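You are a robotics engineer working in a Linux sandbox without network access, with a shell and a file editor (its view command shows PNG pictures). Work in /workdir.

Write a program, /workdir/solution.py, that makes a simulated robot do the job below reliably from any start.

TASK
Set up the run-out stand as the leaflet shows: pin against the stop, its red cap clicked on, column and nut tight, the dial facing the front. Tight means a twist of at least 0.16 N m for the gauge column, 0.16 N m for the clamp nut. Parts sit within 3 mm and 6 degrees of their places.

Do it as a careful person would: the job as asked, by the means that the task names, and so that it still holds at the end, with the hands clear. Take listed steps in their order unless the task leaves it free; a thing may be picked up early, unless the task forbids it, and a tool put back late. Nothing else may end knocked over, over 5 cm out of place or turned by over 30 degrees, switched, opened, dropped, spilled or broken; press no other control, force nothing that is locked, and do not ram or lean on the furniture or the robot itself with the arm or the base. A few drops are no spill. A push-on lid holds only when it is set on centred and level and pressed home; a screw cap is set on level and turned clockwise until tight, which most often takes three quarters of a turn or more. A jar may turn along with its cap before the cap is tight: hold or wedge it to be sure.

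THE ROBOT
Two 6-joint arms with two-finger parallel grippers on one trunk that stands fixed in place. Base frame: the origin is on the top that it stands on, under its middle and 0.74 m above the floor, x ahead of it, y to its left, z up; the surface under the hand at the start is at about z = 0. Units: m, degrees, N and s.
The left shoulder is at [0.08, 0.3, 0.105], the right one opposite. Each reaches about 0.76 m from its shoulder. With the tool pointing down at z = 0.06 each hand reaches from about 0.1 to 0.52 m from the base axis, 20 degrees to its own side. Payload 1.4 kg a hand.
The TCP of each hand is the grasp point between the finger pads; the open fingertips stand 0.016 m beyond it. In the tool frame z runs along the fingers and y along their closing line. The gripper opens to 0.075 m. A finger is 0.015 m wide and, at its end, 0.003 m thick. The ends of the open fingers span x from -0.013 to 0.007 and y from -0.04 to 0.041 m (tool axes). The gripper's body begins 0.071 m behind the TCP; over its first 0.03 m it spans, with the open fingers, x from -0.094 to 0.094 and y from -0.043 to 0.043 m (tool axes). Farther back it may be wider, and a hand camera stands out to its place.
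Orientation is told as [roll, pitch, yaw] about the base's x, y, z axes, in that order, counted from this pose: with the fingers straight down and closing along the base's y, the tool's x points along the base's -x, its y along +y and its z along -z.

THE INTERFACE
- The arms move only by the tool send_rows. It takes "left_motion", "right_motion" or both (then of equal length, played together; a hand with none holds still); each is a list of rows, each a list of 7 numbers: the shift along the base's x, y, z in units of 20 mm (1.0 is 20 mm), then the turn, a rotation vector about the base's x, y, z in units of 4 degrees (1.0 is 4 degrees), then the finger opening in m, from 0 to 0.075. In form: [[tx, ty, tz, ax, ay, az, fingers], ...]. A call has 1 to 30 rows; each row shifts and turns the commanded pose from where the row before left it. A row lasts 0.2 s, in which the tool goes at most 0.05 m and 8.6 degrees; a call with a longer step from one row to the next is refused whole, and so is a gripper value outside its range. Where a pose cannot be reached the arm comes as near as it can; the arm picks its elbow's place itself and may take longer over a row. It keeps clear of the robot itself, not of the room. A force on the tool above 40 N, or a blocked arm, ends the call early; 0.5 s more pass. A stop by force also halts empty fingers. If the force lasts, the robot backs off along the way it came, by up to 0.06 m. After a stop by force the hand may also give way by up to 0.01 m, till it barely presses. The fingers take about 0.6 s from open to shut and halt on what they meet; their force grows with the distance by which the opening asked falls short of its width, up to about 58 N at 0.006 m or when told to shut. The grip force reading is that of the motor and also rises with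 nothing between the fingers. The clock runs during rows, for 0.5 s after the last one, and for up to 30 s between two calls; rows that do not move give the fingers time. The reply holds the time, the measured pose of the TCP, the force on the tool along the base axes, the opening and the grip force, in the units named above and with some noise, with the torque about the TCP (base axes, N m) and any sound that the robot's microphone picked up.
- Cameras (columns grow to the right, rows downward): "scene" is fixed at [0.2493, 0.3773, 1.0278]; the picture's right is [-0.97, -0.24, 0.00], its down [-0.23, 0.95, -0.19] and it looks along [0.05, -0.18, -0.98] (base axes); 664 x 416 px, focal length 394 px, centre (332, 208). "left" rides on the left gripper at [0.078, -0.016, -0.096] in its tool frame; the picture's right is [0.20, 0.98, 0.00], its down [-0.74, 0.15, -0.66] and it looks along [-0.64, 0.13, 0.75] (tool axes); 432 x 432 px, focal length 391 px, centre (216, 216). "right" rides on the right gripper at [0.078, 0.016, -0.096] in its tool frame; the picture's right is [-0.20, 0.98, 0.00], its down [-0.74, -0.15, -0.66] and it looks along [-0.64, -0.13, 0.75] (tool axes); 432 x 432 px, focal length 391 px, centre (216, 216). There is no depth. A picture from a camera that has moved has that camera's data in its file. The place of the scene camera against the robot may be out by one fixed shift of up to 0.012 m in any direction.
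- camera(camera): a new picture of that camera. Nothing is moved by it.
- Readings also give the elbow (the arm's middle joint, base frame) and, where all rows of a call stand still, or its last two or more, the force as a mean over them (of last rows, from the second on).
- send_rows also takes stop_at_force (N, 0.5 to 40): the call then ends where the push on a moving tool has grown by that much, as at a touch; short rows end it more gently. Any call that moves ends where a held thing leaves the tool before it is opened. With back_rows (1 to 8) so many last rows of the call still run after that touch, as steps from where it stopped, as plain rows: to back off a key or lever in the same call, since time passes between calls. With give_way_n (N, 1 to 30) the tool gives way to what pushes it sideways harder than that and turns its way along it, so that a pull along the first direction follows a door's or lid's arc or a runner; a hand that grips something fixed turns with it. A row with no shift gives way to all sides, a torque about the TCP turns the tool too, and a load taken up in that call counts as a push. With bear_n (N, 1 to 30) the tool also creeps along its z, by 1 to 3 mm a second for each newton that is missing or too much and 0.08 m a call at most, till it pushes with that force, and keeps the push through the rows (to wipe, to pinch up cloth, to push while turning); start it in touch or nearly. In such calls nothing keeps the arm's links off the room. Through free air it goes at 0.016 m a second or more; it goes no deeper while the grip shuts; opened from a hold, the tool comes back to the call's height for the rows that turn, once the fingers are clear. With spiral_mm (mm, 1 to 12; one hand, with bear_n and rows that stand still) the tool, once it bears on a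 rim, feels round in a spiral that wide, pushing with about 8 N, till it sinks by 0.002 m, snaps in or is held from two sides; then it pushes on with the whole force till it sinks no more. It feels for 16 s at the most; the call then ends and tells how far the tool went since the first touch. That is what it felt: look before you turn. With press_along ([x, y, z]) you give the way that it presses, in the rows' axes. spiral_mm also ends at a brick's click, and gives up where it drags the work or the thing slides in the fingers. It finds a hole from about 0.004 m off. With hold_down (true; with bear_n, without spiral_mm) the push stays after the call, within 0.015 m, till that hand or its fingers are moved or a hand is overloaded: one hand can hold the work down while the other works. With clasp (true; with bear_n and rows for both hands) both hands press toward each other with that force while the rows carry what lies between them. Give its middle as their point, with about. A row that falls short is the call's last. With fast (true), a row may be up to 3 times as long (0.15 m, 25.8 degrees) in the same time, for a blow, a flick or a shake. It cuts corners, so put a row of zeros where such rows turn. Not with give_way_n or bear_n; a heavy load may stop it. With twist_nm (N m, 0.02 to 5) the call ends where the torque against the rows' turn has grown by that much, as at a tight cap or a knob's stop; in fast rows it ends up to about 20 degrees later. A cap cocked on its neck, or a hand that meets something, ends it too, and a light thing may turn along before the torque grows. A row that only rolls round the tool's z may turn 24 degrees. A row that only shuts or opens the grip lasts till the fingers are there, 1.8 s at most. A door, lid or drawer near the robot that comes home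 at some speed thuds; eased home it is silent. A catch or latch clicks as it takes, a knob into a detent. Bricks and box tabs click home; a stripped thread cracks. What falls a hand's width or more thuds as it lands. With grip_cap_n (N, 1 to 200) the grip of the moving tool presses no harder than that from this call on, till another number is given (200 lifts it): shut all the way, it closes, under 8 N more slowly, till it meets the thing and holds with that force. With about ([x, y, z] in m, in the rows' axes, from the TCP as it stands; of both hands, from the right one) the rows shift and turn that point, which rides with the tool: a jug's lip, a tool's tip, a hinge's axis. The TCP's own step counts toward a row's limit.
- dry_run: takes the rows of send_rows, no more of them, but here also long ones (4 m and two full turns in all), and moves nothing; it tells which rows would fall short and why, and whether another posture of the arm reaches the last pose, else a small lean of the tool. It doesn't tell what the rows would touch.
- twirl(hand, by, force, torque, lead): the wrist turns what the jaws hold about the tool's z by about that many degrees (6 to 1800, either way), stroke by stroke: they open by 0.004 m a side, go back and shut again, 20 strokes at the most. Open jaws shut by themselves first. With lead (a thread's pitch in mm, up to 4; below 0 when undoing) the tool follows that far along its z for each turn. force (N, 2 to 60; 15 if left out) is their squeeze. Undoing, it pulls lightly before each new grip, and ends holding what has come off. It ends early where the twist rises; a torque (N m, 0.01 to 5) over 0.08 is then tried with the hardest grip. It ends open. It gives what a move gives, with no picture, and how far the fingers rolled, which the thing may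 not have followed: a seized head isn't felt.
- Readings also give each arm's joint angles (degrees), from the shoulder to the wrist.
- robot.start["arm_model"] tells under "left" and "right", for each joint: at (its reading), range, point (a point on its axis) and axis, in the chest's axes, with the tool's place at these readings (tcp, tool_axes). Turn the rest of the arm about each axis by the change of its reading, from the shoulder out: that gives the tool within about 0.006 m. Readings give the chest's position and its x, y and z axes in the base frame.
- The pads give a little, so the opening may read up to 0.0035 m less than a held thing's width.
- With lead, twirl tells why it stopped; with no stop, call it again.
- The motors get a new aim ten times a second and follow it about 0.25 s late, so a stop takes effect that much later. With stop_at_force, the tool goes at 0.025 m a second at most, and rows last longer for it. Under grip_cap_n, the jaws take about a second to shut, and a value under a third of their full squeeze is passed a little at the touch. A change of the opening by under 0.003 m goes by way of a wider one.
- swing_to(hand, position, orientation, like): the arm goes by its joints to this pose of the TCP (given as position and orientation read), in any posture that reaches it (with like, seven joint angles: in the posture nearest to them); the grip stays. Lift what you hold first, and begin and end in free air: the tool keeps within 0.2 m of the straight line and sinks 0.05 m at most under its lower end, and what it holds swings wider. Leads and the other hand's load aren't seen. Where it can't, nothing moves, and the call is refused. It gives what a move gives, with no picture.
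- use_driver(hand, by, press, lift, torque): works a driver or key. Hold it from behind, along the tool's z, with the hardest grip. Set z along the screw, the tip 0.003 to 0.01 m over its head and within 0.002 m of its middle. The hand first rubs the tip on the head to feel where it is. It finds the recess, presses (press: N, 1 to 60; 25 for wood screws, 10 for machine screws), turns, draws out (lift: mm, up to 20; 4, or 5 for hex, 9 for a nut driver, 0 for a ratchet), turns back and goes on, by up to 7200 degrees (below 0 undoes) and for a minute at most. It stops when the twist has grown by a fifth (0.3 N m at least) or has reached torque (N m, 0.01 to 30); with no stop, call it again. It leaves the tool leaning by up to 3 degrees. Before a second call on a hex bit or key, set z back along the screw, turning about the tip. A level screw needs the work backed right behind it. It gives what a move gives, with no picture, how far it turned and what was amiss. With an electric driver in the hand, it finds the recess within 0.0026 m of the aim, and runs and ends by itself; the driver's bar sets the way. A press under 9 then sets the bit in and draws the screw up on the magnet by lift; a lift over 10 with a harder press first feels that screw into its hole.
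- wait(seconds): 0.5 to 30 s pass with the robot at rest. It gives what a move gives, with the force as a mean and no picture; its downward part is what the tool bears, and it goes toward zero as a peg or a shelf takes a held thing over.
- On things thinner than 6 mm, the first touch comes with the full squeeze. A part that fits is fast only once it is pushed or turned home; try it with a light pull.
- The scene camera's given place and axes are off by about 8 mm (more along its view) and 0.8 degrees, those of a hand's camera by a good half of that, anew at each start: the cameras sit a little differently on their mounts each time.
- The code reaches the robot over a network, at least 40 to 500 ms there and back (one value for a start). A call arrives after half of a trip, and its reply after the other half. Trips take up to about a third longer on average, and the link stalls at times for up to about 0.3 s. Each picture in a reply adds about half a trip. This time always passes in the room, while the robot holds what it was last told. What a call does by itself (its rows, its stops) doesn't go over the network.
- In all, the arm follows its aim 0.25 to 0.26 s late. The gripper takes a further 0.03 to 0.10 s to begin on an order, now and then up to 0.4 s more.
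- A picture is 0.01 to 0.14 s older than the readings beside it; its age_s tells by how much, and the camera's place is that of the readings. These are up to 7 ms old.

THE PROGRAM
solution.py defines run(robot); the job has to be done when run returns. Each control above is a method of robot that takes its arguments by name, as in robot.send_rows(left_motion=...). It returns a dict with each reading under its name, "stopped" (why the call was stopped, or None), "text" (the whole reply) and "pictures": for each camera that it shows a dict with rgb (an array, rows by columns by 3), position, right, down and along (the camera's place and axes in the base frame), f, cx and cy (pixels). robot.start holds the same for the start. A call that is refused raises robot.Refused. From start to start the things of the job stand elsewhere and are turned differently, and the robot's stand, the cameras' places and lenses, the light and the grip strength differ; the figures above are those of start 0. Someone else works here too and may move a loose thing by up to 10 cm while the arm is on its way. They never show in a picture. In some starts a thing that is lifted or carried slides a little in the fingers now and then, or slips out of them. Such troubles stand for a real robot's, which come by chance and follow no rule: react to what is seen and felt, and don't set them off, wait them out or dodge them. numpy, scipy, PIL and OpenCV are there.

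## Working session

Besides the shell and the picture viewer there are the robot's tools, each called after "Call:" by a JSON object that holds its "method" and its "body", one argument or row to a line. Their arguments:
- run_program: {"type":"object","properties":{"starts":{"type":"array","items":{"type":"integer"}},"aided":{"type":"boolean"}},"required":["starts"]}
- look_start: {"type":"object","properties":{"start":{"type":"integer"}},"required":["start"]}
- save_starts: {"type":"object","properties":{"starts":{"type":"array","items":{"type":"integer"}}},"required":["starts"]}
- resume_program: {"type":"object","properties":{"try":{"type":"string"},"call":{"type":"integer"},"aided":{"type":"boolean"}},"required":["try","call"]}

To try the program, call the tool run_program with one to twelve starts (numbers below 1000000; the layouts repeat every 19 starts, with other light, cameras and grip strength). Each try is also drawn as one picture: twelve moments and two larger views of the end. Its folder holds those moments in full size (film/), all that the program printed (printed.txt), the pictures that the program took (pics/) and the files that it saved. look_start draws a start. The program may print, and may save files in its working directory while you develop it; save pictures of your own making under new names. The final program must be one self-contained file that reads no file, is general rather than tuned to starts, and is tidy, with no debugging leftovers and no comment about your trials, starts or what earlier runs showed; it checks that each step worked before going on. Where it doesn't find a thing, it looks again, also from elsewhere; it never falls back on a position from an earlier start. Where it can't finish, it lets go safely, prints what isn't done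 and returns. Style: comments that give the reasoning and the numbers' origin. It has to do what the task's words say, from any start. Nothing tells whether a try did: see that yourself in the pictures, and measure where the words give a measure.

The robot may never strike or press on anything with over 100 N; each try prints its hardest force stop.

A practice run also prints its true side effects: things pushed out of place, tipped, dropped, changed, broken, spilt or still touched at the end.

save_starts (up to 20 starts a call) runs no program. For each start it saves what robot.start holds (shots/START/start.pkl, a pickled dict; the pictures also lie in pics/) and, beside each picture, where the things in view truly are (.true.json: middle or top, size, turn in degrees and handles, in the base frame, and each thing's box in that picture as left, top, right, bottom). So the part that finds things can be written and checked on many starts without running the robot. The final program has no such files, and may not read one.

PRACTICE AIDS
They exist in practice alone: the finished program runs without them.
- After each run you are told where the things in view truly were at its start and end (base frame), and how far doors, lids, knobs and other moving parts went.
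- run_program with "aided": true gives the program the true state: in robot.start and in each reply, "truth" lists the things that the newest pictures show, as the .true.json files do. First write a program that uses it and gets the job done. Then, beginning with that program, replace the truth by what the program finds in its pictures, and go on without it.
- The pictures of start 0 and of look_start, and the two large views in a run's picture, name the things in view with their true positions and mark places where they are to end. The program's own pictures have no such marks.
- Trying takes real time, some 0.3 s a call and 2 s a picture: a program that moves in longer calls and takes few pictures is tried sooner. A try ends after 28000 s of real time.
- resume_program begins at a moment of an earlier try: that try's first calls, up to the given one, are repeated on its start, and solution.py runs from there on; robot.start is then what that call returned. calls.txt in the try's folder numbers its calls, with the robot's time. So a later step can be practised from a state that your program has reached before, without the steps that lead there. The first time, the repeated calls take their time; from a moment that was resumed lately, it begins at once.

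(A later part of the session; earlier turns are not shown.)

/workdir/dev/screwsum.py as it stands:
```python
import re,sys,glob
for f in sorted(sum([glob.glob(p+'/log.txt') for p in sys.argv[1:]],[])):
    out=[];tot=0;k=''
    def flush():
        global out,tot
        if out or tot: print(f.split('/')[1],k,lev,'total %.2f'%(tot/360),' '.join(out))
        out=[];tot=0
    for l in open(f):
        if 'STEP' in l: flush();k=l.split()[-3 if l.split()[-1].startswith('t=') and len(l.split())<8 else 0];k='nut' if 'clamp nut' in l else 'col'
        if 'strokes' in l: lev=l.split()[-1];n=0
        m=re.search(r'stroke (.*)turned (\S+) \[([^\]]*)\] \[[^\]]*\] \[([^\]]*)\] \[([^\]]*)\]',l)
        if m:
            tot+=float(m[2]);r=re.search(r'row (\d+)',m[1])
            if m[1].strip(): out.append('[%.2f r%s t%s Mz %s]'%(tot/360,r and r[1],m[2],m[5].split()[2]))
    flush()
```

Call:
{"method": "run_program", "body": {
  "starts": [2,7,8,11,17,18,1,9,10,12,14,5],
  "aided": true
}}

```text
start 2: the program ran to its end; ended at 1255 s after 807 calls; force stops 0; side effects: none; picture: runs/029_start2/film.png
truly, at the start (base frame, m): stand base middle [0.321, 0.173, 0.016], turned -112.0 degrees; vee block middle [0.295, 0.39, 0.02], turned -127.0 degrees; vee block middle [0.341, 0.502, 0.02], turned -85.0 degrees; end stop middle [0.427, 0.51, 0.031], turned -93.0 degrees; stepped test pin middle [0.563, 0.254, 0.083], turned -125.0 degrees; guide rod middle [0.594, 0.298, 0.065], turned -125.0 degrees; height sleeve middle [0.114, 0.053, 0.025], turned -108.0 degrees; gauge arm middle [0.128, 0.182, 0.008], turned 127.0 degrees; dial gauge middle [0.634, 0.355, 0.061], turned -113.0 degrees; turning cap middle [0.053, 0.107, 0.009], turned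 -169.0 degrees; clamp nut middle [0.159, 0.108, 0.01], turned -159.0 degrees; marker pen middle [0.262, -0.346, 0.009], turned -165.0 degrees; gauge holder middle [0.599, 0.304, 0.023], turned -125.0 degrees; leaflet middle [0.583, 0.024, 0.133], turned -141.0 degrees
truly, at the end (base frame, m): stand base middle [0.321, 0.173, 0.016], turned -112.0 degrees; vee block middle [0.306, 0.228, 0.043], turned -112.0 degrees; vee block middle [0.272, 0.144, 0.043], turned 68.0 degrees; end stop middle [0.321, 0.265, 0.042], turned -112.0 degrees; stepped test pin middle [0.29, 0.188, 0.059], turned 158.0 degrees; guide rod middle [0.328, 0.17, 0.058], turned -143.0 degrees; height sleeve middle [0.362, 0.157, 0.065], turned -57.0 degrees; gauge arm middle [0.326, 0.171, 0.097], turned -112.0 degrees; dial gauge middle [0.288, 0.186, 0.12], turned -113.0 degrees; turning cap middle [0.263, 0.121, 0.059], turned 158.0 degrees; gauge column middle [0.361, 0.157, 0.068], turned -136.0 degrees; clamp nut middle [0.361, 0.157, 0.116], turned 167.0 degrees; marker pen middle [0.262, -0.346, 0.009], turned -165.0 degrees; worn wheel middle [-0.12, -0.474, 0.007], turned -135.0 degrees
dial gauge: the dial gauge does not sit right
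The stand is set up.

start 7: the program ran to its end; ended at 1974 s after 1105 calls; force stops 0; side effects: none; picture: runs/029_start7/film.png
truly, at the start (base frame, m): stand base middle [0.355, 0.121, 0.016], turned -148.0 degrees; vee block middle [0.224, 0.319, 0.02], turned -102.0 degrees; vee block middle [0.372, 0.367, 0.02], turned -53.0 degrees; end stop middle [0.509, 0.429, 0.031], turned -153.0 degrees; stepped test pin middle [0.471, 0.259, 0.083], turned -157.0 degrees; guide rod middle [0.521, 0.28, 0.065], turned -157.0 degrees; height sleeve middle [0.309, -0.127, 0.025], turned -173.0 degrees; gauge arm middle [0.059, 0.143, 0.008], turned 163.0 degrees; dial gauge middle [0.585, 0.307, 0.061], turned -145.0 degrees; turning cap middle [0.131, -0.074, 0.009], turned -110.0 degrees; gauge column middle [0.28, -0.075, 0.045], turned -155.0 degrees; clamp nut middle [0.212, 0.025, 0.01], turned -174.0 degrees; marker pen middle [0.262, -0.417, 0.009], turned -165.0 degrees; leaflet middle [0.545, -0.013, 0.133], turned -132.0 degrees; gauge holder middle [0.528, 0.283, 0.023], turned -157.0 degrees
truly, at the end (base frame, m): stand base middle [0.355, 0.121, 0.016], turned -148.0 degrees; vee block middle [0.299, 0.126, 0.043], turned -148.0 degrees; vee block middle [0.375, 0.174, 0.043], turned 32.0 degrees; end stop middle [0.409, 0.196, 0.042], turned 122.0 degrees; stepped test pin middle [0.34, 0.152, 0.059], turned 122.0 degrees; guide rod middle [0.36, 0.115, 0.058], turned 141.0 degrees; height sleeve middle [0.378, 0.084, 0.065], turned -111.0 degrees; gauge arm middle [0.36, 0.117, 0.097], turned -151.0 degrees; dial gauge middle [0.34, 0.152, 0.12], turned -147.0 degrees; turning cap middle [0.279, 0.114, 0.059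], turned 122.0 degrees; gauge column middle [0.378, 0.084, 0.068], turned -76.0 degrees; clamp nut middle [0.378, 0.084, 0.116], turned 160.0 degrees; marker pen middle [0.262, -0.417, 0.009], turned -165.0 degrees; gauge holder middle [0.51, 0.205, 0.036], turned -164.0 degrees; worn wheel middle [-0.12, -0.544, 0.007], turned -135.0 degrees; leaflet middle [0.545, -0.013, 0.133], turned -132.0 degrees
gauge arm: no grip on the gauge arm is within reach
gauge arm: no grip on the gauge arm is within reach
gauge arm: the gauge arm is not where it was
gauge arm: no grip on the gauge arm is within reach
gauge arm: the gauge arm is not where it was
dial gauge: the dial gauge does not sit right
dial gauge: the holder is not where it was
dial gauge: the dial gauge does not sit right
end stop: the end stop does not sit right
end stop: no grip on the end stop is within reach
end stop: no grip on the end stop is within reach
end stop: the arm cannot get at the end stop
end stop: no grip on the end stop is within reach
end stop: the arm cannot get at the end stop
end stop: no grip on the end stop is within reach
end stop: the arm cannot get at the end stop
end stop: no grip on the end stop is within reach
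end stop: the arm cannot get at the end stop
gave up on the end stop
Not fitted: end stop, dial gauge

start 8: the program ran to its end; ended at 1192 s after 769 calls; force stops 0; side effects: none; picture: runs/029_start8/film.png
truly, at the start (base frame, m): stand base middle [0.286, 0.224, 0.016], turned -164.0 degrees; vee block middle [0.346, 0.391, 0.02], turned -127.0 degrees; vee block middle [0.412, 0.459, 0.02], turned -57.0 degrees; end stop middle [0.51, 0.487, 0.031], turned -158.0 degrees; stepped test pin middle [0.483, 0.314, 0.083], turned -164.0 degrees; guide rod middle [0.535, 0.33, 0.065], turned -164.0 degrees; height sleeve middle [0.141, -0.058, 0.025], turned -101.0 degrees; gauge arm middle [0.075, 0.106, 0.008], turned 146.0 degrees; dial gauge middle [0.602, 0.349, 0.061], turned -152.0 degrees; turning cap middle [0.225, 0.009, 0.009], turned -154.0 degrees; gauge column middle [0.336, 0.059, 0.045], turned -111.0 degrees; clamp nut middle [0.178, 0.071, 0.01], turned -134.0 degrees; marker pen middle [0.262, -0.346, 0.009], turned -165.0 degrees; leaflet middle [0.55, 0.029, 0.133], turned -124.0 degrees
truly, at the end (base frame, m): stand base middle [0.286, 0.224, 0.016], turned -164.0 degrees; vee block middle [0.32, 0.269, 0.043], turned -164.0 degrees; vee block middle [0.234, 0.244, 0.043], turned 16.0 degrees; end stop middle [0.359, 0.28, 0.042], turned -164.0 degrees; stepped test pin middle [0.279, 0.257, 0.059], turned 106.0 degrees; guide rod middle [0.288, 0.216, 0.058], turned -151.0 degrees; height sleeve middle [0.298, 0.181, 0.065], turned -56.0 degrees; gauge arm middle [0.288, 0.218, 0.097], turned -164.0 degrees; dial gauge middle [0.277, 0.256, 0.12], turned -165.0 degrees; turning cap middle [0.21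, 0.238, 0.059], turned 106.0 degrees; gauge column middle [0.298, 0.181, 0.068], turned 10.0 degrees; clamp nut middle [0.298, 0.181, 0.116], turned -161.0 degrees; marker pen middle [0.262, -0.346, 0.009], turned -165.0 degrees; gauge holder middle [0.542, 0.332, 0.023], turned -164.0 degrees; leaflet middle [0.55, 0.029, 0.133], turned -124.0 degrees
The stand is set up.

start 11: the program ran to its end; ended at 1281 s after 817 calls; force stops 0; side effects: none; picture: runs/029_start11/film.png
truly, at the start (base frame, m): stand base middle [0.302, 0.205, 0.016], turned -110.0 degrees; vee block middle [0.314, 0.42, 0.02], turned -139.0 degrees; vee block middle [0.418, 0.432, 0.02], turned -23.0 degrees; end stop middle [0.475, 0.488, 0.031], turned -103.0 degrees; stepped test pin middle [0.476, 0.343, 0.083], turned -145.0 degrees; guide rod middle [0.52, 0.374, 0.065], turned -145.0 degrees; height sleeve middle [0.122, -0.049, 0.025], turned -128.0 degrees; gauge arm middle [0.081, 0.135, 0.008], turned 167.0 degrees; dial gauge middle [0.577, 0.414, 0.061], turned -133.0 degrees; turning cap middle [0.114, 0.038, 0.009], turned -119.0 degrees; gauge column middle [0.246, -0.015, 0.045], turned -120.0 degrees; clamp nut middle [0.19, 0.062, 0.01], turned -116.0 degrees; leaflet middle [0.496, -0.014, 0.133], turned -147.0 degrees; gauge holder middle [0.526, 0.379, 0.023], turned -145.0 degrees
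truly, at the end (base frame, m): stand base middle [0.302, 0.205, 0.016], turned -110.0 degrees; vee block middle [0.285, 0.259, 0.043], turned -110.0 degrees; vee block middle [0.254, 0.174, 0.043], turned -110.0 degrees; end stop middle [0.299, 0.296, 0.042], turned -110.0 degrees; stepped test pin middle [0.27, 0.218, 0.059], turned 160.0 degrees; gauge arm middle [0.307, 0.203, 0.097], turned -110.0 degrees; dial gauge middle [0.27, 0.216, 0.12], turned -111.0 degrees; turning cap middle [0.246, 0.151, 0.059], turned 160.0 degrees; clamp nut middle [0.343, 0.19, 0.116], turned -92.0 degrees; marker pen middle [0.262, -0.346, 0.009], turned -165.0 degrees; worn wheel middle [-0.12, -0.474, 0.007], turned -135.0 degrees; leaflet middle [0.496, -0.014, 0.133], turned -147.0 degrees
gauge arm: no grip on the gauge arm is within reach
gauge arm: no grip on the gauge arm is within reach
gauge arm: the gauge arm is not where it was
gauge arm: no grip on the gauge arm is within reach
gauge arm: the gauge arm is not where it was
The stand is set up.

start 17: the program ran to its end; ended at 1338 s after 837 calls; force stops 0; side effects: none; picture: runs/029_start17/film.png
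truly, at the start (base frame, m): stand base middle [0.366, 0.15, 0.016], turned -131.0 degrees; vee block middle [0.455, 0.262, 0.02], turned -121.0 degrees; vee block middle [0.397, 0.388, 0.02], turned -76.0 degrees; end stop middle [0.56, 0.317, 0.031], turned -117.0 degrees; stepped test pin middle [0.564, 0.19, 0.083], turned -123.0 degrees; guide rod middle [0.594, 0.236, 0.065], turned -123.0 degrees; height sleeve middle [0.103, -0.017, 0.025], turned -125.0 degrees; gauge arm middle [0.146, 0.159, 0.008], turned 157.0 degrees; dial gauge middle [0.631, 0.294, 0.061], turned -111.0 degrees; turning cap middle [0.236, -0.061, 0.009], turned -99.0 degrees; gauge column middle [0.414, -0.009, 0.045], turned -127.0 degrees; clamp nut middle [0.309, -0.045, 0.01], turned -172.0 degrees; marker pen middle [0.297, -0.382, 0.009], turned -165.0 degrees; gauge holder middle [0.598, 0.242, 0.023], turned -123.0 degrees; leaflet middle [0.577, -0.038, 0.133], turned -134.0 degrees
truly, at the end (base frame, m): stand base middle [0.366, 0.15, 0.016], turned -131.0 degrees; vee block middle [0.371, 0.207, 0.043], turned -131.0 degrees; vee block middle [0.311, 0.139, 0.043], turned -132.0 degrees; end stop middle [0.398, 0.237, 0.042], turned -41.0 degrees; stepped test pin middle [0.344, 0.176, 0.059], turned 139.0 degrees; guide rod middle [0.372, 0.145, 0.058], turned -161.0 degrees; height sleeve middle [0.4, 0.121, 0.065], turned -66.0 degrees; gauge arm middle [0.371, 0.146, 0.097], turned -131.0 degrees; dial gauge middle [0.34, 0.172, 0.12], turned -131.0 degrees; turning cap middle [0.296, 0.122, 0.059], turned 139.0 degrees; gauge column middle [0.399, 0.121, 0.068], turned -46.0 degrees; clamp nut middle [0.399, 0.121, 0.116], turned 180.0 degrees; marker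 pen middle [0.297, -0.382, 0.009], turned -165.0 degrees
The stand is set up.

start 18: the program ran to its end; ended at 1275 s after 865 calls; force stops 0; side effects: none; picture: runs/029_start18/film.png
truly, at the start (base frame, m): stand base middle [0.341, 0.173, 0.016], turned -156.0 degrees; vee block middle [0.249, 0.325, 0.02], turned -117.0 degrees; vee block middle [0.312, 0.459, 0.02], turned -78.0 degrees; end stop middle [0.574, 0.47, 0.031], turned -152.0 degrees; stepped test pin middle [0.551, 0.248, 0.083], turned -143.0 degrees; guide rod middle [0.594, 0.28, 0.065], turned -143.0 degrees; height sleeve middle [0.084, 0.026, 0.025], turned -171.0 degrees; gauge arm middle [0.113, 0.188, 0.008], turned 152.0 degrees; dial gauge middle [0.65, 0.322, 0.061], turned -131.0 degrees; turning cap middle [0.135, -0.011, 0.009], turned -127.0 degrees; gauge column middle [0.223, 0.003, 0.045], turned -122.0 degrees; clamp nut middle [0.131, 0.111, 0.01], turned -151.0 degrees; marker pen middle [0.262, -0.346, 0.009], turned -165.0 degrees; gauge holder middle [0.6, 0.285, 0.023], turned -143.0 degrees; leaflet middle [0.571, 0.0, 0.133], turned -136.0 degrees
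truly, at the end (base frame, m): stand base middle [0.341, 0.173, 0.016], turned -156.0 degrees; vee block middle [0.369, 0.222, 0.043], turned -156.0 degrees; vee block middle [0.286, 0.186, 0.043], turned -157.0 degrees; end stop middle [0.406, 0.238, 0.042], turned -156.0 degrees; stepped test pin middle [0.33, 0.205, 0.059], turned 114.0 degrees; guide rod middle [0.344, 0.166, 0.058], turned 145.0 degrees; height sleeve middle [0.359, 0.133, 0.065], turned -41.0 degrees; dial gauge middle [0.65, 0.322, 0.061], turned -131.0 degrees; turning cap middle [0.264, 0.177, 0.06], turned 114.0 degrees; gauge column middle [0.359, 0.133, 0.068], turned -33.0 degrees; clamp nut middle [0.131, 0.111, 0.01], turned -151.0 degrees; marker pen middle [0.262, -0.346, 0.009], turned -165.0 degrees; worn wheel middle [-0.12, -0.474, 0.007], turned -135.0 degrees
gauge arm: no grip on the gauge arm is within reach
gauge arm: no grip on the gauge arm is within reach
gauge arm: the gauge arm is not where it was
gauge arm: the gauge arm is not to be found
gauge arm: the gauge arm is not where it was
gauge arm: the gauge arm is not to be found
gauge arm: the gauge arm is not where it was
gauge arm: the gauge arm is not to be found
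gauge arm: the gauge arm is not where it was
gave up on the gauge arm
Not fitted: gauge arm, clamp nut, dial gauge

start 1: the program ran to its end; ended at 1398 s after 965 calls; force stops 0; side effects: none; picture: runs/029_start1/film.png
truly, at the start (base frame, m): stand base middle [0.304, 0.226, 0.016], turned -132.0 degrees; vee block middle [0.438, 0.302, 0.02], turned -143.0 degrees; vee block middle [0.29, 0.451, 0.02], turned -84.0 degrees; end stop middle [0.417, 0.392, 0.031], turned -128.0 degrees; stepped test pin middle [0.523, 0.309, 0.083], turned -135.0 degrees; guide rod middle [0.561, 0.347, 0.065], turned -135.0 degrees; height sleeve middle [0.241, -0.025, 0.025], turned -153.0 degrees; gauge arm middle [0.031, 0.122, 0.008], turned 100.0 degrees; dial gauge middle [0.611, 0.396, 0.061], turned -123.0 degrees; turning cap middle [0.116, 0.044, 0.009], turned -108.0 degrees; gauge column middle [0.311, 0.04, 0.045], turned -113.0 degrees; clamp nut middle [0.164, 0.109, 0.01], turned -122.0 degrees; marker pen middle [0.262, -0.346, 0.009], turned -165.0 degrees; leaflet middle [0.509, -0.039, 0.133], turned -130.0 degrees
truly, at the end (base frame, m): stand base middle [0.304, 0.226, 0.016], turned -132.0 degrees; vee block middle [0.31, 0.282, 0.043], turned -132.0 degrees; vee block middle [0.249, 0.215, 0.043], turned -132.0 degrees; end stop middle [0.336, 0.311, 0.042], turned -132.0 degrees; stepped test pin middle [0.28, 0.25, 0.059], turned -42.0 degrees; gauge arm middle [0.309, 0.221, 0.097], turned -132.0 degrees; dial gauge middle [0.279, 0.249, 0.12], turned -132.0 degrees; turning cap middle [0.232, 0.197, 0.059], turned -42.0 degrees; clamp nut middle [0.337, 0.196, 0.116], turned -99.0 degrees; marker pen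 middle [0.262, -0.346, 0.009], turned -165.0 degrees; worn wheel middle [-0.12, -0.474, 0.007], turned -135.0 degrees; leaflet middle [0.509, -0.039, 0.133], turned -130.0 degrees
gauge arm: the arm did not get through: stopped in row 30 (left hand): the arm was blocked;
dial gauge: the dial gauge does not sit right
dial gauge: the dial gauge does not sit right
dial gauge: the dial gauge does not sit right
The stand is set up.

start 9: the program ran to its end; ended at 1419 s after 930 calls; force stops 0; side effects: none; picture: runs/029_start9/film.png
truly, at the start (base frame, m): stand base middle [0.3, 0.216, 0.016], turned -126.0 degrees; vee block middle [0.23, 0.381, 0.02], turned -141.0 degrees; vee block middle [0.388, 0.418, 0.02], turned -69.0 degrees; end stop middle [0.426, 0.537, 0.031], turned -125.0 degrees; stepped test pin middle [0.492, 0.25, 0.083], turned -132.0 degrees; guide rod middle [0.528, 0.29, 0.065], turned -132.0 degrees; height sleeve middle [0.193, -0.042, 0.025], turned -126.0 degrees; gauge arm middle [0.084, 0.164, 0.008], turned 143.0 degrees; dial gauge middle [0.575, 0.342, 0.061], turned -120.0 degrees; turning cap middle [0.166, 0.017, 0.009], turned -125.0 degrees; gauge column middle [0.243, 0.037, 0.045], turned -155.0 degrees; clamp nut middle [0.149, 0.091, 0.01], turned -144.0 degrees; marker pen middle [0.262, -0.346, 0.009], turned -165.0 degrees; leaflet middle [0.497, 0.012, 0.133], turned -127.0 degrees
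truly, at the end (base frame, m): stand base middle [0.3, 0.216, 0.016], turned -126.0 degrees; vee block middle [0.3, 0.272, 0.043], turned -126.0 degrees; vee block middle [0.247, 0.2, 0.043], turned -126.0 degrees; end stop middle [0.324, 0.305, 0.042], turned -126.0 degrees; stepped test pin middle [0.275, 0.238, 0.059], turned 144.0 degrees; guide rod middle [0.307, 0.211, 0.058], turned -176.0 degrees; height sleeve middle [0.336, 0.19, 0.065], turned -89.0 degrees; gauge arm middle [0.306, 0.213, 0.097], turned -128.0 degrees; dial gauge middle [0.274, 0.237, 0.12], turned -126.0 degrees; turning cap middle [0.233, 0.18, 0.059], turned 144.0 degrees; gauge column middle [0.336, 0.19, 0.068], turned -85.0 degrees; clamp nut middle [0.336, 0.19, 0.116], turned -145.0 degrees; marker pen middle [0.262, -0.346, 0.009], turned -165.0 degrees; leaflet middle [0.497, 0.012, 0.133], turned -127.0 degrees; worn wheel middle [-0.12, -0.474, 0.007], turned -135.0 degrees; gauge holder middle [0.533, 0.296, 0.023], turned -132.0 degrees
end stop: the part has slipped out of the fingers
The stand is set up.

start 10: the program ran to its end; ended at 1464 s after 1055 calls; force stops 0; side effects: none; picture: runs/029_start10/film.png
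truly, at the start (base frame, m): stand base middle [0.393, -0.176, 0.016], turned -67.0 degrees; vee block middle [0.178, -0.145, 0.02], turned -2.0 degrees; vee block middle [0.112, -0.169, 0.02], turned 55.0 degrees; end stop middle [0.145, 0.042, 0.031], turned -72.0 degrees; stepped test pin middle [0.298, -0.022, 0.083], turned -59.0 degrees; guide rod middle [0.27, 0.025, 0.065], turned -59.0 degrees; height sleeve middle [0.648, -0.25, 0.025], turned -26.0 degrees; gauge arm middle [0.371, -0.408, 0.008], turned -168.0 degrees; dial gauge middle [0.234, 0.085, 0.061], turned -47.0 degrees; turning cap middle [0.512, -0.423, 0.009], turned -17.0 degrees; gauge column middle [0.556, -0.277, 0.045], turned -29.0 degrees; clamp nut middle [0.454, -0.365, 0.01], turned -67.0 degrees; gauge holder middle [0.266, 0.032, 0.023], turned -59.0 degrees; leaflet middle [0.584, 0.016, 0.133], turned -42.0 degrees; insulating tape middle [0.057, 0.594, 0.01], turned -45.0 degrees
truly, at the end (base frame, m): stand base middle [0.393, -0.176, 0.016], turned -67.0 degrees; vee block middle [0.344, -0.148, 0.043], turned 113.0 degrees; vee block middle [0.379, -0.231, 0.043], turned -68.0 degrees; end stop middle [0.328, -0.111, 0.042], turned -157.0 degrees; stepped test pin middle [0.36, -0.187, 0.059], turned -157.0 degrees; gauge arm middle [0.398, -0.174, 0.097], turned -68.0 degrees; dial gauge middle [0.361, -0.189, 0.12], turned -66.0 degrees; turning cap middle [0.388, -0.253, 0.059], turned -155.0 degrees; clamp nut middle [0.433, -0.159, 0.116], turned -85.0 degrees; gauge holder middle [0.266, 0.032, 0.023], turned -59.0 degrees
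vee block: the vee block is not where it was
dial gauge: the dial gauge does not sit right
The stand is set up.

start 12: the program ran to its end; ended at 1438 s after 826 calls; force stops 0; side effects: none; picture: runs/029_start12/film.png
truly, at the start (base frame, m): stand base middle [0.293, 0.118, 0.016], turned -130.0 degrees; vee block middle [0.398, 0.305, 0.02], turned -116.0 degrees; vee block middle [0.327, 0.379, 0.02], turned -32.0 degrees; end stop middle [0.391, 0.446, 0.031], turned -140.0 degrees; stepped test pin middle [0.525, 0.191, 0.083], turned -99.0 degrees; guide rod middle [0.533, 0.245, 0.065], turned -99.0 degrees; height sleeve middle [0.154, 0.024, 0.025], turned -132.0 degrees; gauge arm middle [0.108, 0.181, 0.008], turned 170.0 degrees; dial gauge middle [0.544, 0.314, 0.061], turned -87.0 degrees; turning cap middle [0.101, 0.006, 0.009], turned -125.0 degrees; gauge column middle [0.331, -0.04, 0.045], turned -134.0 degrees; clamp nut middle [0.231, -0.06, 0.01], turned -162.0 degrees; gauge holder middle [0.535, 0.253, 0.023], turned -99.0 degrees; marker pen middle [0.262, -0.417, 0.009], turned -165.0 degrees; leaflet middle [0.575, 0.001, 0.133], turned -132.0 degrees
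truly, at the end (base frame, m): stand base middle [0.293, 0.118, 0.016], turned -130.0 degrees; vee block middle [0.296, 0.174, 0.043], turned -130.0 degrees; vee block middle [0.238, 0.105, 0.043], turned -130.0 degrees; end stop middle [0.321, 0.205, 0.042], turned 140.0 degrees; stepped test pin middle [0.268, 0.141, 0.059], turned 140.0 degrees; guide rod middle [0.299, 0.113, 0.058], turned -131.0 degrees; height sleeve middle [0.326, 0.089, 0.065], turned -93.0 degrees; gauge arm middle [0.298, 0.114, 0.097], turned -131.0 degrees; dial gauge middle [0.267, 0.14, 0.12], turned -131.0 degrees; turning cap middle [0.222, 0.086, 0.059], turned 140.0 degrees; gauge column middle [0.326, 0.089, 0.068], turned -172.0 degrees; clamp nut middle [0.326, 0.089, 0.116], turned -153.0 degrees; marker pen middle [0.262, -0.417, 0.009], turned -165.0 degrees; worn wheel middle [-0.12, -0.544, 0.007], turned -135.0 degrees
The stand is set up.

start 14: the program ran to its end; ended at 1470 s after 1061 calls; force stops 0; side effects: none; picture: runs/029_start14/film.png
truly, at the start (base frame, m): stand base middle [0.358, -0.204, 0.016], turned -34.0 degrees; vee block middle [0.26, -0.072, 0.02], turned -40.0 degrees; vee block middle [0.168, -0.08, 0.02], turned 75.0 degrees; end stop middle [0.03, -0.104, 0.031], turned -36.0 degrees; stepped test pin middle [0.228, 0.005, 0.083], turned -51.0 degrees; guide rod middle [0.194, 0.047, 0.065], turned -51.0 degrees; height sleeve middle [0.579, -0.399, 0.025], turned -70.0 degrees; gauge arm middle [0.352, -0.438, 0.008], turned -138.0 degrees; dial gauge middle [0.15, 0.102, 0.061], turned -39.0 degrees; turning cap middle [0.411, -0.392, 0.009], turned -64.0 degrees; gauge column middle [0.537, -0.259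, 0.045], turned -60.0 degrees; clamp nut middle [0.467, -0.351, 0.01], turned -52.0 degrees; gauge holder middle [0.189, 0.053, 0.023], turned -51.0 degrees; leaflet middle [0.632, -0.048, 0.133], turned -59.0 degrees
truly, at the end (base frame, m): stand base middle [0.358, -0.204, 0.016], turned -34.0 degrees; vee block middle [0.302, -0.207, 0.043], turned -34.0 degrees; vee block middle [0.377, -0.257, 0.043], turned -34.0 degrees; end stop middle [0.269, -0.184, 0.042], turned -124.0 degrees; stepped test pin middle [0.337, -0.23, 0.059], turned -124.0 degrees; gauge arm middle [0.362, -0.198, 0.097], turned -33.0 degrees; dial gauge middle [0.34, -0.232, 0.12], turned -34.0 degrees; turning cap middle [0.397, -0.27, 0.059], turned -124.0 degrees; clamp nut middle [0.383, -0.167, 0.116], turned -67.0 degrees; gauge holder middle [0.189, 0.053, 0.023], turned -51.0 degrees
dial gauge: the dial gauge does not sit right
dial gauge: the dial gauge does not sit right
The stand is set up.

start 5: the program ran to its end; ended at 1324 s after 827 calls; force stops 0; side effects: none; picture: runs/029_start5/film.png
truly, at the start (base frame, m): stand base middle [0.29, 0.202, 0.016], turned -147.0 degrees; vee block middle [0.287, 0.384, 0.02], turned -120.0 degrees; vee block middle [0.462, 0.384, 0.02], turned -15.0 degrees; end stop middle [0.528, 0.363, 0.031], turned -129.0 degrees; stepped test pin middle [0.522, 0.225, 0.083], turned -144.0 degrees; guide rod middle [0.566, 0.257, 0.065], turned -144.0 degrees; height sleeve middle [0.312, -0.07, 0.025], turned -104.0 degrees; gauge arm middle [0.09, 0.109, 0.008], turned 121.0 degrees; dial gauge middle [0.622, 0.298, 0.061], turned -132.0 degrees; turning cap middle [0.171, -0.033, 0.009], turned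 -168.0 degrees; gauge column middle [0.287, -0.019, 0.045], turned -143.0 degrees; clamp nut middle [0.191, 0.064, 0.01], turned -167.0 degrees; marker pen middle [0.262, -0.346, 0.009], turned -165.0 degrees; gauge holder middle [0.572, 0.262, 0.023], turned -144.0 degrees; leaflet middle [0.58, 0.002, 0.133], turned -137.0 degrees
truly, at the end (base frame, m): stand base middle [0.29, 0.202, 0.016], turned -147.0 degrees; vee block middle [0.31, 0.255, 0.043], turned -147.0 degrees; vee block middle [0.234, 0.205, 0.043], turned 33.0 degrees; end stop middle [0.343, 0.276, 0.042], turned -147.0 degrees; stepped test pin middle [0.274, 0.231, 0.059], turned 123.0 degrees; guide rod middle [0.294, 0.195, 0.058], turned -174.0 degrees; height sleeve middle [0.314, 0.165, 0.065], turned -85.0 degrees; gauge arm middle [0.103, 0.204, 0.008], turned 135.0 degrees; dial gauge middle [0.622, 0.298, 0.061], turned -132.0 degrees; turning cap middle [0.214, 0.192, 0.059], turned 123.0 degrees; gauge column middle [0.314, 0.165, 0.068], turned -148.0 degrees; clamp nut middle [0.191, 0.064, 0.01], turned -167.0 degrees; marker pen middle [0.262, -0.346, 0.009], turned -165.0 degrees
gauge arm: the gauge arm is not where it was
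gauge arm: no grip on the gauge arm is within reach
gauge arm: the gauge arm is not where it was
gauge arm: no grip on the gauge arm is within reach
gauge arm: the gauge arm is not where it was
gauge arm: no grip on the gauge arm is within reach
gauge arm: the arm cannot get at the gauge arm
gauge arm: no grip on the gauge arm is within reach
gauge arm: the arm cannot get at the gauge arm
gave up on the gauge arm
Not fitted: gauge arm, clamp nut, dial gauge
```

```bash
cd /workdir; grep -H END runs/029_start*/log.txt | cut -c1-400; python dev/screwsum.py 'runs/029_*'; cat dev/lg.sh
```

```text
runs/029_start1/log.txt:[1896] END [] t=1398 vee 0.8, vee 0.4, stop 0.8, pin 0.6, cap 0.9, column 1.1, sleeve 0.7, rod 0.4, arm 0.9/0/2, nut 0.3, dial 0.5/0/1
runs/029_start10/log.txt:[2011] END [] t=1464 vee 0.8, vee 1.0, stop 1.0, pin 1.3, cap 1.2, column 1.5, sleeve 0.8, rod 0.9, arm 1.2/-1/2, nut 1.1, dial 1.0/1/0
runs/029_start11/log.txt:[1775] END [] t=1281 vee 1.0, vee 1.2, stop 0.9, pin 1.4, cap 1.0, column 1.4, sleeve 1.3, rod 1.0, arm 1.3/0/2, nut 0.9, dial 0.7/-1/0
runs/029_start12/log.txt:[1894] END [] t=1437 vee 0.5, vee 0.5, stop 1.2, pin 0.8, cap 1.1, column 1.6, sleeve 1.3, rod 0.7, arm 0.6/-1/2, nut 1.2, dial 0.5/-1/1
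runs/029_start14/log.txt:[2000] END [] t=1470 vee 0.6, vee 0.5, stop 0.5, pin 0.7, cap 0.6, column 1.1, sleeve 0.7, rod 0.3, arm 0.9/1/2, nut 0.3, dial 0.9/0/1
runs/029_start17/log.txt:[1761] END [] t=1337 vee 1.3, vee 1.1, stop 1.6, pin 2.9, cap 2.3, column 1.3, sleeve 0.8, rod 0.7, arm 0.6/0/2, nut 0.7, dial 0.6/0/3
runs/029_start18/log.txt:[1940] END ['gauge arm', 'clamp nut', 'dial gauge'] t=1275 vee 0.6, vee 0.9, stop 0.9, pin 0.8, cap 1.8, column 1.3, sleeve 0.9, rod 0.9
runs/029_start2/log.txt:[1750] END [] t=1255 vee 1.1, vee 1.1, stop 1.0, pin 0.9, cap 1.2, column 1.8, sleeve 1.0, rod 0.9, arm 1.2/0/2, nut 1.4, dial 1.8/-1/2
runs/029_start5/log.txt:[1872] END ['gauge arm', 'clamp nut', 'dial gauge'] t=1323 vee 0.7, vee 0.7, stop 0.6, pin 0.5, cap 0.5, column 1.2, sleeve 0.8, rod 0.6
runs/029_start7/log.txt:[2498] END ['end stop', 'dial gauge'] t=1973 vee 0.9, vee 0.6, stop 1.6, pin 1.6, cap 1.3, column 1.4, sleeve 1.1, rod 1.3, arm 2.2/-3/2, nut 1.0, dial 3.8/1/1
runs/029_start8/log.txt:[1697] END [] t=1192 vee 0.6, vee 0.7, stop 0.5, pin 0.2, cap 0.9, column 1.2, sleeve 0.7, rod 0.4, arm 0.6/0/2, nut 0.4, dial 0.5/-1/1
runs/029_start9/log.txt:[1934] END [] t=1418 vee 0.7, vee 1.1, stop 1.1, pin 0.9, cap 0.8, column 1.1, sleeve 0.7, rod 0.1, arm 1.2/-2/2, nut 0.3, dial 1.8/0/0
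029_start1 col 2.8 total 3.97 [3.95 r8 t48 Mz -0.23] [3.97 r3 t7 Mz -0.29]
029_start1 nut 2.6 total 5.27 [5.25 r13 t80 Mz -0.33] [5.27 r3 t7 Mz -0.34]
029_start10 col 4.9 total 4.07 [4.05 r13 t79 Mz -0.34] [4.07 r3 t5 Mz -0.31]
029_start10 nut 4.7 total 5.28 [5.28 r13 t80 Mz 0.11] [5.28 r3 t2 Mz -0.35]
029_start11 col 3.9 total 4.01 [3.98 r9 t51 Mz -0.22] [4.01 r3 t9 Mz -0.19]
029_start11 nut 3.8 total 5.27 [5.26 r12 t70 Mz -0.2] [5.27 r3 t5 Mz -0.21]
029_start12 col 3.2 total 4.02 [4.01 r11 t68 Mz -0.22] [4.02 r3 t5 Mz -0.29]
029_start12 nut 3.8 total 5.27 [5.26 r13 t77 Mz 0.13] [5.27 r3 t3 Mz -0.34]
029_start14 col 5.7 total 4.00 [3.98 r8 t48 Mz -0.28] [4.00 r3 t6 Mz -0.27]
029_start14 nut 4.8 total 5.22 [4.39 r3 t3 Mz -0.03] [5.20 r15 t92 Mz -0.31] [5.22 r3 t5 Mz -0.29]
029_start17 col 2.1 total 4.03 [3.99 r9 t56 Mz -0.19] [4.03 r3 t13 Mz -0.24]
029_start17 nut 5.8 total 5.27 [4.03 r6 t32 Mz -0.03] [4.45 r5 t22 Mz -0.14] [4.86 r5 t19 Mz -0.12] [5.25 r3 t9 Mz -0.34] [5.27 r3 t7 Mz -0.34]
029_start18 col 2.4 total 4.02 [3.99 r9 t51 Mz -0.11] [4.02 r3 t8 Mz -0.24]
029_start2 col 2.4 total 3.99 [3.97 r8 t45 Mz -0.18] [3.99 r3 t5 Mz -0.2]
029_start2 nut 4.1 total 5.26 [5.24 r20 t128 Mz -0.24] [5.26 r3 t6 Mz -0.34]
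029_start5 col 3.7 total 4.03 [3.99 r10 t58 Mz -0.19] [4.03 r3 t14 Mz -0.16]
029_start7 col 4.1 total 4.01 [3.98 r9 t55 Mz -0.15] [4.01 r3 t11 Mz -0.18]
029_start7 nut 5.9 total 5.29 [3.88 r7 t35 Mz -0.05] [3.97 r7 t32 Mz -0.05] [5.27 r3 t6 Mz -0.33] [5.29 r3 t6 Mz -0.3]
029_start8 col 3.3 total 4.02 [3.98 r10 t58 Mz -0.26] [4.02 r3 t14 Mz -0.22]
029_start8 nut 4.7 total 5.26 [5.25 r18 t114 Mz -0.3] [5.26 r3 t5 Mz -0.24]
029_start9 col 4.6 total 4.02 [4.01 r12 t70 Mz -0.14] [4.02 r3 t6 Mz -0.25]
029_start9 nut 5.5 total 5.28 [5.27 r17 t107 Mz -0.32] [5.28 r3 t3 Mz -0.31]
#!/bin/bash
# lg.sh RUN from-regex [n] [exclude-regex]
f=$(ls /workdir/runs/$1/log.txt)
awk -v p="$2" '$0~p{f=1} f' $f | grep -v "${4:-zzzz}" | head -${3:-40} | sed 's/  */ /g; s/\[ /[/g; s/ \]/]/g' | cut -c1-${W:-150}
```

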